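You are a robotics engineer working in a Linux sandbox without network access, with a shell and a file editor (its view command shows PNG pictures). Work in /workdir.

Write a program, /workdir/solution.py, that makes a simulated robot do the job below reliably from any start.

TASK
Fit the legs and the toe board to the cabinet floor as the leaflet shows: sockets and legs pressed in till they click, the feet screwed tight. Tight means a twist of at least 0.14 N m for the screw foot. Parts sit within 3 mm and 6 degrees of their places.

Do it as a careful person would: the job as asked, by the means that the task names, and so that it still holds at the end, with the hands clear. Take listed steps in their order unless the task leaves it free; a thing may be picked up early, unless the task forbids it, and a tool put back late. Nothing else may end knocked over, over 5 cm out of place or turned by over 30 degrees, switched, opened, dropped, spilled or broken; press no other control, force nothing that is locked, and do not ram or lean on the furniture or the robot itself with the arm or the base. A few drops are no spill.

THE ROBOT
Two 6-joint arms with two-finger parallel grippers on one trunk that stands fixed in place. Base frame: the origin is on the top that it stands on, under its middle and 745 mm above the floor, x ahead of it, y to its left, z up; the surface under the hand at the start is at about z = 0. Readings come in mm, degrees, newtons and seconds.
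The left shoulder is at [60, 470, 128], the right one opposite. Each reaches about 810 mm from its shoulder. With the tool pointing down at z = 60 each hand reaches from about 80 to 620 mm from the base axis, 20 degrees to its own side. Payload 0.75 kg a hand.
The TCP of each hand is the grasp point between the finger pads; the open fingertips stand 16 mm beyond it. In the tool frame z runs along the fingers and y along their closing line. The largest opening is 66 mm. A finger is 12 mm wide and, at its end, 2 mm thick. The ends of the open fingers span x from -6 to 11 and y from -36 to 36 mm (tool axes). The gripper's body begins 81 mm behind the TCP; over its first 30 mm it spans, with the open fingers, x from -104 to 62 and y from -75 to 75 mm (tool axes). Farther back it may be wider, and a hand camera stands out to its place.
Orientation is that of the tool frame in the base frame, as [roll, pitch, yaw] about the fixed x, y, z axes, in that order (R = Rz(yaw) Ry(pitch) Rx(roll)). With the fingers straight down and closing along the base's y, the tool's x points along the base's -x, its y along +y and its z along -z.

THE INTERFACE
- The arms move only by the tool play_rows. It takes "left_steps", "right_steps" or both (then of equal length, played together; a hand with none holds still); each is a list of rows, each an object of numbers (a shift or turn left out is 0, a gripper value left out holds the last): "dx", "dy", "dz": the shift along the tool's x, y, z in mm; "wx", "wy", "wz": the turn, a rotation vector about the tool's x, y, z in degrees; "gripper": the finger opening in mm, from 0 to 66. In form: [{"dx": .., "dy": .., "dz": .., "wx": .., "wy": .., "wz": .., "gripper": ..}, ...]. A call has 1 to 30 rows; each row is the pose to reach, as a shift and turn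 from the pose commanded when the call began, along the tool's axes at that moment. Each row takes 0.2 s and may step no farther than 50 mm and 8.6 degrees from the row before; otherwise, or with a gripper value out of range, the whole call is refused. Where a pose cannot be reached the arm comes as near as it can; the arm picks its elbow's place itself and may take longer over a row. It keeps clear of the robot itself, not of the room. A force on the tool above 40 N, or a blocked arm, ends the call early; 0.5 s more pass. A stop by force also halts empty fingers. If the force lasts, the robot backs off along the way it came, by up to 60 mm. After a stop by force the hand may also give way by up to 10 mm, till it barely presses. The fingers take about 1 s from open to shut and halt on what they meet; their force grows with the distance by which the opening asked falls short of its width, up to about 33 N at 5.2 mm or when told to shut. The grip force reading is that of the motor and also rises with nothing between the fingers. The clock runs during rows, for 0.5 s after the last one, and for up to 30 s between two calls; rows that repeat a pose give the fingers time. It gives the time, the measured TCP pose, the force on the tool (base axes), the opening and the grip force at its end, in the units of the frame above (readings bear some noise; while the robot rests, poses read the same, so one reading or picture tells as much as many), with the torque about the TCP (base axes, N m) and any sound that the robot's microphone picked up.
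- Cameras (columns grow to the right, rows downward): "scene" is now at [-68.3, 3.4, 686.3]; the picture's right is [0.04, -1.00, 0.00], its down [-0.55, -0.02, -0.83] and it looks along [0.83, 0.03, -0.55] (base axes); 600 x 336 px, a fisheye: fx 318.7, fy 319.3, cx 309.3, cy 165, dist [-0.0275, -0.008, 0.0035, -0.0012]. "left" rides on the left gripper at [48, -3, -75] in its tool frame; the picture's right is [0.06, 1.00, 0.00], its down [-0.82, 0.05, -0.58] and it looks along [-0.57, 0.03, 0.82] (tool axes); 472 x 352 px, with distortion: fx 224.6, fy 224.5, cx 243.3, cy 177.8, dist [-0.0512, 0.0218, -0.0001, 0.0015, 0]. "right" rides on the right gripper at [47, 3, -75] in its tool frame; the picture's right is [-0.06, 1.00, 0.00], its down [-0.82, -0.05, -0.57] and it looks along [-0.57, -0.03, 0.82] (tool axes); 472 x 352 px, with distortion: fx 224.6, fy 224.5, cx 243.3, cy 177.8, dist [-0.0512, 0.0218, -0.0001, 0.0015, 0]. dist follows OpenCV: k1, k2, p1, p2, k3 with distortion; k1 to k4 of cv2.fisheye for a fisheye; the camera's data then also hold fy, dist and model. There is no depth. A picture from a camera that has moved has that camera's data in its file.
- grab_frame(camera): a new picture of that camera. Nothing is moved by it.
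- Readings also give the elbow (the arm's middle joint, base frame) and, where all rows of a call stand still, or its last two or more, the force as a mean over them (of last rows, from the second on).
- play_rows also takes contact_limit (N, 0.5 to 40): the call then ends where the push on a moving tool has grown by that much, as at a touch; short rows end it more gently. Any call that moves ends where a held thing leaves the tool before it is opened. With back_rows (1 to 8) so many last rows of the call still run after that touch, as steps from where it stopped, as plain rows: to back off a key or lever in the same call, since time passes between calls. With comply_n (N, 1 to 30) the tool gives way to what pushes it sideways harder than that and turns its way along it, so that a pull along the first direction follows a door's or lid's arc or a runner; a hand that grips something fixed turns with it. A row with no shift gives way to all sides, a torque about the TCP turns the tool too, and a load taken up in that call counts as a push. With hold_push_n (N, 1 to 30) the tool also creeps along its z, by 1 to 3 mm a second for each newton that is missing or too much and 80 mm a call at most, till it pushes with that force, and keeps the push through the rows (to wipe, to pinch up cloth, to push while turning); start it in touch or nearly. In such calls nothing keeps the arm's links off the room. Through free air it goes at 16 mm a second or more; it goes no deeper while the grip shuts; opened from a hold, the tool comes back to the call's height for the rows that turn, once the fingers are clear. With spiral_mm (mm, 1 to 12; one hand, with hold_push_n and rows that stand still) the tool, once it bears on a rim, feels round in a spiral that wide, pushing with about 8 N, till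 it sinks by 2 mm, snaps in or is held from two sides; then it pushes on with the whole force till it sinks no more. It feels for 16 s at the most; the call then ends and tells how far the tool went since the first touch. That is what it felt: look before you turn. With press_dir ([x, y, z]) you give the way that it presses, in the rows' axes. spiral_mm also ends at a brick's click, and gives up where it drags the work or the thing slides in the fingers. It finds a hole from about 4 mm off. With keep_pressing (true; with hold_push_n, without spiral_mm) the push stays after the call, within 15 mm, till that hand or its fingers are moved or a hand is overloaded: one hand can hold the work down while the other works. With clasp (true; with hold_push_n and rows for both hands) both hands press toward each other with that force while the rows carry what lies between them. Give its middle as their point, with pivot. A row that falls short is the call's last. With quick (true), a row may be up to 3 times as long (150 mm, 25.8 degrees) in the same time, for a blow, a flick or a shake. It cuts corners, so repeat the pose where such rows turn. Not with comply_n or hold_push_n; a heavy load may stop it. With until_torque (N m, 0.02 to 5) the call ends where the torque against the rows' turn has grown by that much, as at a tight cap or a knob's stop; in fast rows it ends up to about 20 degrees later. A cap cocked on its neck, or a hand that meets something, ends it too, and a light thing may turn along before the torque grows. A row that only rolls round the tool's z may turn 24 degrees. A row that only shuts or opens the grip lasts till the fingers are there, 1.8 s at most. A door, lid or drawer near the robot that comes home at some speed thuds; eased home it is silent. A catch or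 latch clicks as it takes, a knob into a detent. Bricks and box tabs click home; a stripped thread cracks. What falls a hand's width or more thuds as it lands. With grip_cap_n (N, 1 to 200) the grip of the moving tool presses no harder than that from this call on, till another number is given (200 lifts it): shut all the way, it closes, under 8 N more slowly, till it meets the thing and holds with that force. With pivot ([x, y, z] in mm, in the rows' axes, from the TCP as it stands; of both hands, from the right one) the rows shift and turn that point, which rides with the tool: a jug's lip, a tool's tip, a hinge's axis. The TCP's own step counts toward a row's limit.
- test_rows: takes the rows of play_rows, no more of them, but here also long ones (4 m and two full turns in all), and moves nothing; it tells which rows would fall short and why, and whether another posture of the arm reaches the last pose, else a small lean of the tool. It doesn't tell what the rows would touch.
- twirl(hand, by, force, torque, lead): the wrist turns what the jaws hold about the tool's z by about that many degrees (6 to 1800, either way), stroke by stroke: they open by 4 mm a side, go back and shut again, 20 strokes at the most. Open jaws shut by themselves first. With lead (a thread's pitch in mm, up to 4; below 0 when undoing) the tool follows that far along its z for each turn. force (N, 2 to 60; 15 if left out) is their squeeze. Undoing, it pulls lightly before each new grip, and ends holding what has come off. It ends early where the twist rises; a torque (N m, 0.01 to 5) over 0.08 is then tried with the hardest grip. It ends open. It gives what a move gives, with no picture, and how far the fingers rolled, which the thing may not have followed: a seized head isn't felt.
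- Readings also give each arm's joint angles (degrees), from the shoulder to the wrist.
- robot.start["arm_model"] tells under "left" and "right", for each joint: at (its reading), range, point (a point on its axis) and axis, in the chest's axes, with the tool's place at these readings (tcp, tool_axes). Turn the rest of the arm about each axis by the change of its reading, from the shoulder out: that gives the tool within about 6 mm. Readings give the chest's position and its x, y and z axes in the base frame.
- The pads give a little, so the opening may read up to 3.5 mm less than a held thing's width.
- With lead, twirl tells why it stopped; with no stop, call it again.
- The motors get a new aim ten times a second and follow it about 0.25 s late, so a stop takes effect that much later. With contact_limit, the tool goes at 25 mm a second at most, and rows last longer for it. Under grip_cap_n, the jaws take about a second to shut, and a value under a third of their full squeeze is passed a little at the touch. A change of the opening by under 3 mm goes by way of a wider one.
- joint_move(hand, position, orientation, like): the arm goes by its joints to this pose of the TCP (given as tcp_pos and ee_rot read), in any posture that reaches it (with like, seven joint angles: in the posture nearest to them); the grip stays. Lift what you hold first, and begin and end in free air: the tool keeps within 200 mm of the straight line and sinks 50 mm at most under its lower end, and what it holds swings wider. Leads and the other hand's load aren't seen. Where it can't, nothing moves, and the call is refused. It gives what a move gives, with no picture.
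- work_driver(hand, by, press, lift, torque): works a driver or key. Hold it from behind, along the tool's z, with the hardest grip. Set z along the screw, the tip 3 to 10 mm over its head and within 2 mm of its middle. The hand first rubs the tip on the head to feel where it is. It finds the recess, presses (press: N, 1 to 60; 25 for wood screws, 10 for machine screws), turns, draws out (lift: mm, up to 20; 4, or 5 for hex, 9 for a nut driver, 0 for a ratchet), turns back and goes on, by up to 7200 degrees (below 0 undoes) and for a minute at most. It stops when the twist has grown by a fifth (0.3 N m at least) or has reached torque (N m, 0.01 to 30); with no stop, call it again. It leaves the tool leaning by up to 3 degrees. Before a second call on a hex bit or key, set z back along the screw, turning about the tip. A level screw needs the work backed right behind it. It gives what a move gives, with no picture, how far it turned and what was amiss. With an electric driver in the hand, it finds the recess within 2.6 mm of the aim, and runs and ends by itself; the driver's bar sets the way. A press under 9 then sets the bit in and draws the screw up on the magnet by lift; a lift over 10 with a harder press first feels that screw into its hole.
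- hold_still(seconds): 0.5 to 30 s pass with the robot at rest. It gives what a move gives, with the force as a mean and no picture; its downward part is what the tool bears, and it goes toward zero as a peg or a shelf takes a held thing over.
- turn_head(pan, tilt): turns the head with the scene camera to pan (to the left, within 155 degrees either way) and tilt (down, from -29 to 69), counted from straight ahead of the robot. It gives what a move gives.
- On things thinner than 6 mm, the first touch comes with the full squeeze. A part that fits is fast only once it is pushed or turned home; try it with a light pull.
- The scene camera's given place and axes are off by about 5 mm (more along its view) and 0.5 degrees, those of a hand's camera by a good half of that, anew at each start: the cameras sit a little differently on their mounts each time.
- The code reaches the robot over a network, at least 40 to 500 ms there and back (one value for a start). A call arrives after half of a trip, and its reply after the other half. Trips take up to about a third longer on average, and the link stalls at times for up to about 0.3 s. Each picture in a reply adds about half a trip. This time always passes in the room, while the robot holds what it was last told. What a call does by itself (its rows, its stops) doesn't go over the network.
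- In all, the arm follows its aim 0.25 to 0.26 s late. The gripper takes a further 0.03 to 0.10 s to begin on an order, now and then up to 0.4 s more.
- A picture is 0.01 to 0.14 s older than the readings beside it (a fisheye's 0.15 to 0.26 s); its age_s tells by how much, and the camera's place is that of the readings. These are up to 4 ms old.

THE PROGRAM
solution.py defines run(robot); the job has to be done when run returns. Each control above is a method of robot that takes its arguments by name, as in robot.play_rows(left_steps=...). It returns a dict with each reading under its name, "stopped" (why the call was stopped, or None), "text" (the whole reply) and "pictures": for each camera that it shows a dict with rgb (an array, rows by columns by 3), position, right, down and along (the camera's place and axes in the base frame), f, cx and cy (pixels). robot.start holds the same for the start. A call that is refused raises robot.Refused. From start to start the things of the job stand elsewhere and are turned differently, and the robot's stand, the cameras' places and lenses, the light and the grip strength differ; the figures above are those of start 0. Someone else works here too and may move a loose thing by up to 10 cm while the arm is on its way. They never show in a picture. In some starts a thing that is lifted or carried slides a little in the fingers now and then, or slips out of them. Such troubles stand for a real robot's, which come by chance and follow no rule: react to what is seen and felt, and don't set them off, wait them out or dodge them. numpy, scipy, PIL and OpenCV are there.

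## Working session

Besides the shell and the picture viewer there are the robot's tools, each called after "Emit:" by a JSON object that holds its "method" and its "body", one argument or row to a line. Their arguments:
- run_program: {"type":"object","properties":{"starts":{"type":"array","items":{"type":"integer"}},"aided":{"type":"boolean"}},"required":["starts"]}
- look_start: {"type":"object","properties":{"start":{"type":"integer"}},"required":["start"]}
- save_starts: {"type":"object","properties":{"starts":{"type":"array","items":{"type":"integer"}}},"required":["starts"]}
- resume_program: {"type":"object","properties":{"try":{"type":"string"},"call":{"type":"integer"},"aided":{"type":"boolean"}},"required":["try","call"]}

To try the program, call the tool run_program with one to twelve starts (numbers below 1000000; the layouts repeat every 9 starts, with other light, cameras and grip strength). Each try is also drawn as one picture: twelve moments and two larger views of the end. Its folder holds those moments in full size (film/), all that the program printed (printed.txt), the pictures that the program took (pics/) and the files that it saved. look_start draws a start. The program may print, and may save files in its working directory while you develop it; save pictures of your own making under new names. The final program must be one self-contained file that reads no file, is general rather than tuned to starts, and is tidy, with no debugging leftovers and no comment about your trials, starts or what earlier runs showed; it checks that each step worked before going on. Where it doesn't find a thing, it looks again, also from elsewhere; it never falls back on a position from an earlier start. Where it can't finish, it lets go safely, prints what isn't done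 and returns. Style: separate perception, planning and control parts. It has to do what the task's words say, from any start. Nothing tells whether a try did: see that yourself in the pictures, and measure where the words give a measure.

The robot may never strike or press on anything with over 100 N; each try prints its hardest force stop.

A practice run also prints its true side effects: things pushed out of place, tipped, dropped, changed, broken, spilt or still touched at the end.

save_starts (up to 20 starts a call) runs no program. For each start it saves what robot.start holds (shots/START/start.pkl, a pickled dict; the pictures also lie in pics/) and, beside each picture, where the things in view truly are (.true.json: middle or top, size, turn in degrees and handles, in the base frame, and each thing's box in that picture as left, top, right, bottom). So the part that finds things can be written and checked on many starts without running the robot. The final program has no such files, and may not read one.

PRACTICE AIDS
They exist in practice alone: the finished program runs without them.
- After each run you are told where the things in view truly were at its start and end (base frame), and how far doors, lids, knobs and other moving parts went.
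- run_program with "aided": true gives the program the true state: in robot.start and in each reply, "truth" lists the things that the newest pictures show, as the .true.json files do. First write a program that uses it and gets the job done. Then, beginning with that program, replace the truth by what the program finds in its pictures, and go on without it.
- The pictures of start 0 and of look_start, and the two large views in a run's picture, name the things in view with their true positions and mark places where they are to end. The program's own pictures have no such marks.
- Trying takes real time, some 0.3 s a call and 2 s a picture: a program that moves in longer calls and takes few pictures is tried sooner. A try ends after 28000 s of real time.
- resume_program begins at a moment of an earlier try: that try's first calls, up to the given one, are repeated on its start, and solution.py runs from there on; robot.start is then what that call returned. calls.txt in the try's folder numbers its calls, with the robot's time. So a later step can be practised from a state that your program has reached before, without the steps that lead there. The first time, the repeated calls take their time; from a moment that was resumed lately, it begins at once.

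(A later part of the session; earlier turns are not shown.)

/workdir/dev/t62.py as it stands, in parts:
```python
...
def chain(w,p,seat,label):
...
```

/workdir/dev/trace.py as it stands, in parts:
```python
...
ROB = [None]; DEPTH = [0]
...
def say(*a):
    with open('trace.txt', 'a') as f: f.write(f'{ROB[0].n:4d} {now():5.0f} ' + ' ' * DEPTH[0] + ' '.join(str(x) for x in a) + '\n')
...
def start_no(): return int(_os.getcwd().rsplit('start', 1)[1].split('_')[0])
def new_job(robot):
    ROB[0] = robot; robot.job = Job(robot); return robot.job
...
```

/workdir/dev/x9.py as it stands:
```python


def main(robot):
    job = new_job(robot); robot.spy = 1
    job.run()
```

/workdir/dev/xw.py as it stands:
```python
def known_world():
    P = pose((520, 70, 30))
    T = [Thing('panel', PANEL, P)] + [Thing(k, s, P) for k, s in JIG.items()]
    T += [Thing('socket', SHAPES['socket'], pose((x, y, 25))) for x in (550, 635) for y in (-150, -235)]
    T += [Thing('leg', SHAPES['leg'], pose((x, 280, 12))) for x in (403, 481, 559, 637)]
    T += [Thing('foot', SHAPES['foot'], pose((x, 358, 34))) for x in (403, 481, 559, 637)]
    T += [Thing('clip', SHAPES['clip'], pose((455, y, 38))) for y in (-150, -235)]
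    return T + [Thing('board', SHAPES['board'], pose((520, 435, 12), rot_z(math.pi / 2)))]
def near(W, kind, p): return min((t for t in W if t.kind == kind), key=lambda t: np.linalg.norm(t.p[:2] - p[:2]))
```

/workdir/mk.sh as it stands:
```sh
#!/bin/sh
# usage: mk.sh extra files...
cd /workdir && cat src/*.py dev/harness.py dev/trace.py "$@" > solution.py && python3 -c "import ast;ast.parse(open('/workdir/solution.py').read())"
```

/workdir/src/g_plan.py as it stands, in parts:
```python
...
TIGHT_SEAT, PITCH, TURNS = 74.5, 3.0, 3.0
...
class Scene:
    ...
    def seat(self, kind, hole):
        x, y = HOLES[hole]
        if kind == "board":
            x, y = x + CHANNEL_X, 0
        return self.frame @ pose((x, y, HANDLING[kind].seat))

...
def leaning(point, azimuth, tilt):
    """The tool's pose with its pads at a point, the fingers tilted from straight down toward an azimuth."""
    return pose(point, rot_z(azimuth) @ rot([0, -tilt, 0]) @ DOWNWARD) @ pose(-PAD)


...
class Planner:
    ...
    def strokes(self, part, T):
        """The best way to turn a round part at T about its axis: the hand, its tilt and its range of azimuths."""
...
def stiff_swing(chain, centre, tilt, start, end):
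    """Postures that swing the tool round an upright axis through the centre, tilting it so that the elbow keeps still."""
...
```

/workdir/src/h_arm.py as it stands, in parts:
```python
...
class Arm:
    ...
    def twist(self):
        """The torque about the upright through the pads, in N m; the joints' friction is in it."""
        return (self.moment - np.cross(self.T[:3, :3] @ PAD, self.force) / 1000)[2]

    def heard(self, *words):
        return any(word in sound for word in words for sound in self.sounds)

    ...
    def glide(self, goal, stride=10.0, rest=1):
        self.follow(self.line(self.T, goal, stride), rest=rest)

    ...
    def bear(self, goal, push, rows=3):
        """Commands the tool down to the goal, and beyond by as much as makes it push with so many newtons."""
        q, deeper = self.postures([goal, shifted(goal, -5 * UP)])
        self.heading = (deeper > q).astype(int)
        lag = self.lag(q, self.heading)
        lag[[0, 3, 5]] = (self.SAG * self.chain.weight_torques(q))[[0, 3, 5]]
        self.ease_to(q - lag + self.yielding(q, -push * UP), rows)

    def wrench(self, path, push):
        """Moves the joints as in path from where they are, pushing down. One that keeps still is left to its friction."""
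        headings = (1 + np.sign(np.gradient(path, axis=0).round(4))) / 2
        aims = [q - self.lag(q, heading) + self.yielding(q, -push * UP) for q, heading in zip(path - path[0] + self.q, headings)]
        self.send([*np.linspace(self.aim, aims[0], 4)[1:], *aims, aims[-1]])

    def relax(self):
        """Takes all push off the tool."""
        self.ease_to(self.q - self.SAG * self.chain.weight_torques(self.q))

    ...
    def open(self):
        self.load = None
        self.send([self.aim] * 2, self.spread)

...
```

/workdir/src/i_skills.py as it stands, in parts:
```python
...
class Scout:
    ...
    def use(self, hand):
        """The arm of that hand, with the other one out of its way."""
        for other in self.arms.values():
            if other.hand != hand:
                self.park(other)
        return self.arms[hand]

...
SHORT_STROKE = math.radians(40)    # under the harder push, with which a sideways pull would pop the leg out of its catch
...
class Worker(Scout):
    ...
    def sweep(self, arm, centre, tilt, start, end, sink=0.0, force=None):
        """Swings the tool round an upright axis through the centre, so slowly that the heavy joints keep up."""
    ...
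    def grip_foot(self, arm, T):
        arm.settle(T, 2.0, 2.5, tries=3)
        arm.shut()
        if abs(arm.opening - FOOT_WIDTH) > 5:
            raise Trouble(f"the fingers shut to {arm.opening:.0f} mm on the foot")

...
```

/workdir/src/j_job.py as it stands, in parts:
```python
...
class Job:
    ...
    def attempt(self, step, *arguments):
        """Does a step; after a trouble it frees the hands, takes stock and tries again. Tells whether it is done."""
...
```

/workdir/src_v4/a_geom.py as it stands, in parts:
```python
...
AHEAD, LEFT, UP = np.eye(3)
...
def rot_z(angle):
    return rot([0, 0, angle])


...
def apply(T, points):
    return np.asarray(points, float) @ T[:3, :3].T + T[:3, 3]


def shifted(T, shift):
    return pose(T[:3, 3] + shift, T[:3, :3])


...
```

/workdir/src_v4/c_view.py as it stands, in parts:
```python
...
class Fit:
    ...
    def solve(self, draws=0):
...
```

```bash
cd /workdir/dev; export OMP_NUM_THREADS=1 OPENBLAS_NUM_THREADS=1; cat > x15.py <<'EOF'

def margin(job, hole, design):
    w = job.worker; foot = job.scene.fitted['foot', hole]; seat = job.scene.seat('foot', hole)
    hand, tilt, start, end = job.planner.strokes(foot, seat); arm = w.use(hand)
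    centre = apply(seat, (TIGHT_SEAT - 83 + 7.5) * UP); toward = math.atan2(*(centre - arm.chain.shoulder)[1::-1]); out = rot_z(toward) @ AHEAD
    at = toward - SHORT_STROKE / 2
    arm.glide(leaning(centre, at, tilt), 6)
    if design == 'A': w.sweep(arm, centre, tilt, at, end); at = end
    arm.sounds = []; ROB[0].spy = 0
    for b in [s * v for v in range(2, 10) for s in (1, -1)]:
        if design == 'A':
            st = min(at + math.radians(60), start)
            w.sweep(arm, centre, tilt, at, st); w.grip_foot(arm, leaning(centre, st, tilt))
            arm.bear(leaning(centre + b * out, st, tilt), 22); w.sweep(arm, centre + b * out, tilt, st, at, 0.5, -22 * UP)
        else:
            st = at + SHORT_STROKE
            w.sweep(arm, centre, tilt, at, st); w.grip_foot(arm, leaning(centre, st, tilt))
            arm.q = arm.q + arm.chain.solve(leaning(centre + b * out, st, tilt)) - arm.chain.solve(leaning(centre, st, tilt))
            arm.wrench(stiff_swing(arm.chain, centre, tilt, st, at), 22)
        say('MARGIN', design, hole, b, 'Fr', round(arm.force @ out, 1), 'tw', round(arm.twist(), 2), arm.sounds)
        arm.relax(); arm.open()
        if arm.heard('pop'): break
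    print('margin', design, hole, b, arm.heard('pop'))
    arm.glide(shifted(arm.T, 25 * UP), rest=2); arm.sounds = []; ROB[0].spy = 1
def main(robot):
    job = new_job(robot); robot.spy = 1; robot.limit = 1500
    n = start_no() % 12
    job.attempt(job.prepare)
    for i, hole in enumerate([(3, 2), (1, 2), (3, 1), (2, 0), (3, 2), (1, 0)][n // 2]):
        for k in ('socket', 'leg'): job.attempt(job.fit, k, hole)
        job.attempt(job.tighten, 'foot', hole)
        job.attempt(margin, job, hole, 'AE'[(n + i) % 2])
EOF
(time python3 mock.py /workdir/dev/x15.py 0) 2>&1 | tail -8; grep -E "wrench|spin|MARGIN|!!" /tmp/mock/000_start0/trace.txt | head -60 | cut -c1-170; grep -n "moment" mock.py
```

```text
margin A 3 -9 False
time up
cpu 51 time 1500.2000000000974 calls 669
END [('so', 550, -150, 25), ('so', 550, -235, 25), ('so', 604, 175, 30), ('so', 604, -35, 30), ('le', 403, 280, 12), ('le', 481, 280, 12), ('le', 605, -34, 34), ('le', 604, 175, 34), ('fo', 604, -35, 105), ('fo', 481, 358, 34), ('fo', 559, 358, 34), ('fo', 605, 176, 107), ('cl', 455, -150, 38), ('cl', 455, -235, 38), ('bo', 520, 435, 12)]

real	0m51.300s
user	0m50.080s
sys	0m1.210s
  76   151   spin [  54.   69.    9. 1040.]
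 166   393   spin> miss [-0.1 -0.1 -0.4] ['snap']
 169   401    wrench> miss [-0.3  0.4 -0.8] F [0 0 0] M [0. 0. 0.] tw 0.00
 170   401   wrench> [54. 19.] grip 0 twist 0.00 miss [-0.3  0.4 -0.8] ['snap']leg -110 foot-leg 108 leg-soc -110 clip nan foot [604.0, -35.0, 102.0]
 172   407    wrench> miss [ 0.1 -0.6 -1.2] F [0 0 0] M [0. 0. 0.] tw 0.00
 173   407   wrench> [54. 19.] grip 0 twist 0.00 miss [ 0.1 -0.6 -1.2] ['snap']leg -110 foot-leg 108 leg-soc -110 clip nan foot [604.0, -35.0, 102.0]
 176   416    wrench> miss [-0.  -0.1 -1.6] F [0 0 0] M [0. 0. 0.] tw 0.00
 179   419   wrench> [54. 19.] grip 1 twist 0.00 miss [-0.  -0.  -1.6] ['snap']leg -110 foot-leg 67 leg-soc -110 clip nan foot [604.0, -35.0, 102.0]
 182   428    wrench> miss [-0.2 -0.1  0. ] F [0 0 0] M [0. 0. 0.] tw 0.00
 185   432   wrench> [54. 19.] grip 1 twist 0.00 miss [-0.3  0.   0. ] ['snap']leg -110 foot-leg 26 leg-soc -110 clip nan foot [604.0, -35.0, 102.0]
 188   440    wrench> miss [-0.1 -0.  -0.7] F [0 0 0] M [0. 0. 0.] tw 0.00
 191   444   wrench> [54. 19.] grip 1 twist 0.00 miss [-0.1  0.  -0.7] ['snap']leg -110 foot-leg -15 leg-soc -110 clip nan foot [604.0, -35.0, 102.0]
 194   453    wrench> miss [ 0.1 -0.1 -0.7] F [0 0 0] M [0. 0. 0.] tw 0.00
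 197   457   wrench> [54. 19.] grip 1 twist 0.00 miss [-0.  -0.  -0.7] ['snap']leg -110 foot-leg -56 leg-soc -110 clip nan foot [604.0, -35.0, 102.0]
 200   465    wrench> miss [-0.  -0.  -0.9] F [0 0 0] M [0. 0. 0.] tw 0.00
 203   469   wrench> [54. 19.] grip 1 twist 0.00 miss [-0.1  0.1 -0.9] ['snap']leg -110 foot-leg -96 leg-soc -110 clip nan foot [604.0, -35.0, 102.0]
 206   478    wrench> miss [ 0.2 -0.2  1. ] F [0 0 0] M [0. 0. 0.] tw 0.00
 209   481   wrench> [54. 19.] grip 1 twist 0.00 miss [ 0.1 -0.1  1. ] ['snap']leg -110 foot-leg -137 leg-soc -110 clip nan foot [604.0, -35.0, 102.0]
 212   490    wrench> miss [ 0.1 -0.2  0.7] F [0 0 0] M [0. 0. 0.] tw 0.00
 215   494   wrench> [54. 19.] grip 1 twist 0.00 miss [ 0.  -0.2  0.8] ['snap']leg -110 foot-leg -178 leg-soc -110 clip nan foot [604.0, -35.0, 102.0]
 218   502    wrench> miss [ 0.1 -0.1 -1.1] F [0 0 0] M [0. 0. 0.] tw 0.00
 221   506   wrench> [54. 19.] grip 1 twist 0.00 miss [ 0.   0.1 -1.1] ['snap']leg -110 foot-leg 142 leg-soc -110 clip nan foot [604.0, -35.0, 102.0]
 223   508  !! screw Trouble the foot is not felt to be tight
 232   527   spin [  54.   69.    9. -115.]
 232   527   spin> miss [-0.1  0.   1.3] ['snap']
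 235   535    wrench> miss [-0.1  0.4 -0.1] F [0 0 0] M [0. 0. 0.] tw 0.00
 236   535   wrench> [54. 19.] grip 0 twist 0.00 miss [-0.1  0.4 -0.1] ['snap']leg -110 foot-leg 142 leg-soc -110 clip nan foot [604.0, -35.0, 102.0]
 238   541    wrench> miss [-0.   0.2 -1.2] F [0 0 0] M [0. 0. 0.] tw 0.00
 239   541   wrench> [54. 19.] grip 0 twist 0.00 miss [ 0.   0.1 -1.2] ['snap']leg -110 foot-leg 142 leg-soc -110 clip nan foot [604.0, -35.0, 102.0]
 242   550    wrench> miss [-0.2 -0.1 -1.5] F [0 0 0] M [0.   0.   0.15] tw 0.15
 245   554   wrench> [54. 19.] grip 1 twist 0.15 miss [-0.3  0.  -1.5] ['snap']leg -110 foot-leg 101 leg-soc -110 clip nan foot [604.0, -35.0, 102.0]
 248   562    wrench> miss [ 0.  -0.3 -0.5] F [0 0 0] M [0. 0. 0.] tw 0.00
 251   566   wrench> [54. 19.] grip 1 twist 0.00 miss [ 0.1 -0.2 -0.5] ['snap']leg -110 foot-leg 60 leg-soc -110 clip nan foot [604.0, -35.0, 102.0]
 254   575    wrench> miss [ 0.  -0.2 -0.8] F [0 0 0] M [0. 0. 0.] tw 0.00
 257   579   wrench> [54. 19.] grip 1 twist 0.00 miss [ 0.  -0.3 -0.8] ['snap']leg -110 foot-leg 19 leg-soc -110 clip nan foot [604.0, -35.0, 102.0]
 260   587    wrench> miss [-0.2 -0.2 -1.3] F [0 0 0] M [0. 0. 0.] tw 0.00
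 263   591   wrench> [54. 19.] grip 1 twist 0.00 miss [-0.1 -0.  -1.3] ['snap']leg -110 foot-leg -21 leg-soc -110 clip nan foot [604.0, -35.0, 102.0]
 266   600    wrench> miss [ 0.  -0.1  0.3] F [0 0 0] M [0. 0. 0.] tw 0.00
 269   603   wrench> [54. 19.] grip 1 twist 0.00 miss [-0.  -0.   0.3] ['snap']leg -110 foot-leg -62 leg-soc -110 clip nan foot [604.0, -35.0, 102.0]
 272   612    wrench> miss [ 0.1 -0.3 -1.2] F [0 0 0] M [0. 0. 0.] tw 0.00
 275   616   wrench> [54. 19.] grip 1 twist 0.00 miss [ 0.  -0.2 -1.2] ['snap']leg -110 foot-leg -103 leg-soc -110 clip nan foot [604.0, -35.0, 102.0]
 278   625    wrench> miss [ 0.  -0.1 -0.8] F [0 0 0] M [0. 0. 0.] tw 0.00
 281   628   wrench> [54. 19.] grip 1 twist 0.00 miss [ 0.  -0.1 -0.8] ['snap']leg -110 foot-leg -143 leg-soc -110 clip nan foot [604.0, -35.0, 102.0]
 283   631  !! screw Trouble the foot is not felt to be tight
 292   650   spin [  54.   69.    9. -115.]
 292   650   spin> miss [ 0.1 -0.2 -0.2] ['snap']
 295   657    wrench> miss [-0.2  0.1  0.4] F [0 0 0] M [0. 0. 0.] tw 0.00
 296   657   wrench> [54. 19.] grip 0 twist 0.00 miss [-0.2  0.1  0.4] ['snap']leg -110 foot-leg -143 leg-soc -110 clip nan foot [604.0, -35.0, 102.0]
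 298   664    wrench> miss [ 0.1 -0.1  0.1] F [0 0 0] M [0. 0. 0.] tw 0.00
 299   664   wrench> [54. 19.] grip 0 twist 0.00 miss [ 0.1 -0.1  0.1] ['snap']leg -110 foot-leg -143 leg-soc -110 clip nan foot [604.0, -35.0, 102.0]
 302   672    wrench> miss [ 0.1 -0.2 -1.4] F [0 0 0] M [0. 0. 0.] tw 0.00
 305   676   wrench> [54. 19.] grip 1 twist 0.00 miss [ 0.  -0.1 -1.4] ['snap']leg -110 foot-leg 176 leg-soc -110 clip nan foot [604.0, -35.0, 102.0]
 308   685    wrench> miss [-0.1 -0.1 -1.6] F [0 0 0] M [0. 0. 0.] tw 0.00
 311   688   wrench> [54. 19.] grip 1 twist 0.00 miss [-0.2 -0.1 -1.6] ['snap']leg -110 foot-leg 135 leg-soc -110 clip nan foot [604.0, -35.0, 102.0]
 314   697    wrench> miss [-0.  -0.1 -1.8] F [0 0 0] M [0.   0.   0.15] tw 0.15
 317   701   wrench> [54. 19.] grip 1 twist 0.15 miss [-0.1 -0.  -1.8] ['snap']leg -110 foot-leg 94 leg-soc -110 clip nan foot [604.0, -35.0, 102.0]
 320   709    wrench> miss [ 0.  -0.1 -0.3] F [0 0 0] M [0. 0. 0.] tw 0.00
 323   713   wrench> [54. 19.] grip 1 twist 0.00 miss [-0.1 -0.  -0.3] ['snap']leg -110 foot-leg 54 leg-soc -110 clip nan foot [604.0, -35.0, 102.0]
 326   722    wrench> miss [-0.1 -0.4 -1.3] F [0 0 0] M [0. 0. 0.] tw 0.00
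 329   726   wrench> [54. 19.] grip 1 twist 0.00 miss [-0.1 -0.3 -1.3] ['snap']leg -110 foot-leg 13 leg-soc -110 clip nan foot [604.0, -35.0, 102.0]
21:            r.update({h+'_grip_width':round(a.opening,1),h+'_wrist_force':[0,0,0],h+'_moment':[0,0,0.15*bool(s.held[h] and getattr(s.held[h][0],'down',0)>=8.5)],h+'_tcp_pos':T[:3,3].round(1).tolist(),
```

```bash
cd /workdir/dev; grep -n "down" mock.py | cut -c1-260
```

```text
21:            r.update({h+'_grip_width':round(a.opening,1),h+'_wrist_force':[0,0,0],h+'_moment':[0,0,0.15*bool(s.held[h] and getattr(s.held[h][0],'down',0)>=8.5)],h+'_tcp_pos':T[:3,3].round(1).tolist(),
28:            if off<2.5 or off<8 and th.p[2]<30+H.seat+H.entry-3 or th in s.fixed and off<60: return 30+H.seat-getattr(th,'down',0),True
52:                    th.down=min(8.5,getattr(th,'down',0)-wrap(yaw_of(th.T)-yaw_of(old))/2/math.pi*2.83); th.T[2,3]=113-th.down
59:                    if th.kind=='foot' and abs(yaw_of(th.T)-yaw_of(old))>0.01 and getattr(th,'down',0)>=8.5:
90:        p.update(position=C[:3,3],right=C[:3,0],down=C[:3,1],along=C[:3,2]); v=View(p); v.T=true
```

```bash
cd /workdir/dev; sed -n 42,66p mock.py | cut -c1-240
```

```text
        h='left' if 'left_steps' in k else 'right'; a=s.a[h]; rows=k[h+'_steps']; O=a.chain.links(a.aim)[0]; heard=None; prev=O; assert 0<len(rows)<=30
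        for n,r in enumerate(rows):
            T=O@pose([r['dx'],r['dy'],r['dz']],rot(np.radians([r['wx'],r['wy'],r['wz']]))); g=gap(T,prev); prev=T
            if np.linalg.norm(g[:3])>50 or np.degrees(np.linalg.norm(g[3:]))>8.6: raise s.Refused('row too long')
            a.aim=a.chain.solve(T); assert np.isfinite(a.aim).all(); s.t+=0.2
            load=a.chain.weight_torques(a.aim); play=(a.PLAY+a.PLAY_UNDER_LOAD*np.abs(load))*s.rng.uniform(0.8,1.2,6); eq=a.aim+a.SAG*load
            a.q=np.clip(a.q,eq-play,eq+play); tool=s.true[h].tool(a.q)
            if s.held[h]:
                th,H=s.held[h]; old=th.T; th.T=tool@H; z,seat=s.floor(th)
                if th in s.fixed and th.kind=='foot':
                    th.down=min(8.5,getattr(th,'down',0)-wrap(yaw_of(th.T)-yaw_of(old))/2/math.pi*2.83); th.T[2,3]=113-th.down
                    a.q=s.true[h].solve(th.T@inverse(H))
                elif th.p[2]<z:
                    if seat and z-th.p[2]>8 and th.kind in('socket','leg') and th not in s.fixed: heard='snap'; s.fixed.add(th)
                    a.q=s.true[h].solve(shifted(tool,(z-th.p[2])*UP)); th.T[2,3]=z
                if seat and th.kind!='board' and th.p[2]<30+HANDLING[th.kind].seat+HANDLING[th.kind].entry-3:
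                    d=np.r_[s.c-th.p[:2],0]; d*=max(0,1-0.7/(1e-9+np.linalg.norm(d))); th.T=pose(th.p+d,swing(th.T[:3,2],UP)@th.T[:3,:3]); a.q=s.true[h].solve(th.T@inverse(H))
                    if th.kind=='foot' and abs(yaw_of(th.T)-yaw_of(old))>0.01 and getattr(th,'down',0)>=8.5:
                        for c in s.W:
                            if c.kind=='clip' and np.linalg.norm(c.p[:2]-th.p[:2])<5: c.T=c.T@pose(R=rot_z(-0.04))
                ev=s.events.get(s.carry)
                if ev and np.linalg.norm(th.p-s.origin)>ev[0]:
                    del s.events[s.carry]
                    if ev[1]=='slide': s.held[h]=(th,nudged(H,np.array(ev[2])))
                    else: s.drop(h,*ev[1:]); a.opening=0; a.aim=a.q.copy(); print('DROPPED',th.kind,th.p); return s.reply('the held thing left the tool')
```

```bash
cd /workdir/dev; export OMP_NUM_THREADS=1 OPENBLAS_NUM_THREADS=1; sed -i "21s/>=8.5/>=8.4/" mock.py; (python3 mock.py /workdir/dev/x15.py 1 2>&1 | tail -8) & (python3 mock.py /workdir/dev/x9.py 6 2>&1 | tail -4); wait; grep -E "MARGIN|!!" /tmp/mock/000_start1/trace.txt | head -5 | cut -c1-170; cd ..; ./mk.sh dev/x15.py
```

```text
margin E 3 -9 False
margin A 2 -9 False
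cpu 44 time 1336.200000000085 calls 561
END [('so', 550, -150, 25), ('so', 604, 175, 30), ('so', 604, -35, 30), ('so', 635, -235, 25), ('le', 403, 280, 12), ('le', 481, 280, 12), ('le', 605, -34, 34), ('le', 604, 175, 34), ('fo', 604, -35, 104), ('fo', 481, 358, 34), ('fo', 559, 358, 34), ('fo', 604, 175, 104), ('cl', 455, -150, 38), ('cl', 455, -235, 38), ('bo', 520, 435, 12)]
done: sockets, legs, clips, feet and toe board are fitted
cpu 95 time 1937.0000000001667 calls 825
END [('so', 604, -35, 30), ('so', 475, -36, 30), ('so', 605, 176, 30), ('so', 474, 175, 30), ('le', 474, 175, 34), ('le', 604, 175, 34), ('le', 604, -35, 34), ('le', 475, -36, 34), ('fo', 474, 175, 105), ('fo', 604, 175, 105), ('fo', 475, -36, 105), ('fo', 604, -35, 105), ('cl', 475, 174, 56), ('cl', 475, -36, 56), ('bo', 431, 71, 33)]
 227   495 MARGIN E 3 2 Fr 0.0 tw 0.15 []
 232   507 MARGIN E 3 -2 Fr 0.0 tw 0.15 []
 237   519 MARGIN E 3 3 Fr 0.0 tw 0.15 []
 242   531 MARGIN E 3 -3 Fr 0.0 tw 0.15 []
 247   543 MARGIN E 3 4 Fr 0.0 tw 0.15 []
```

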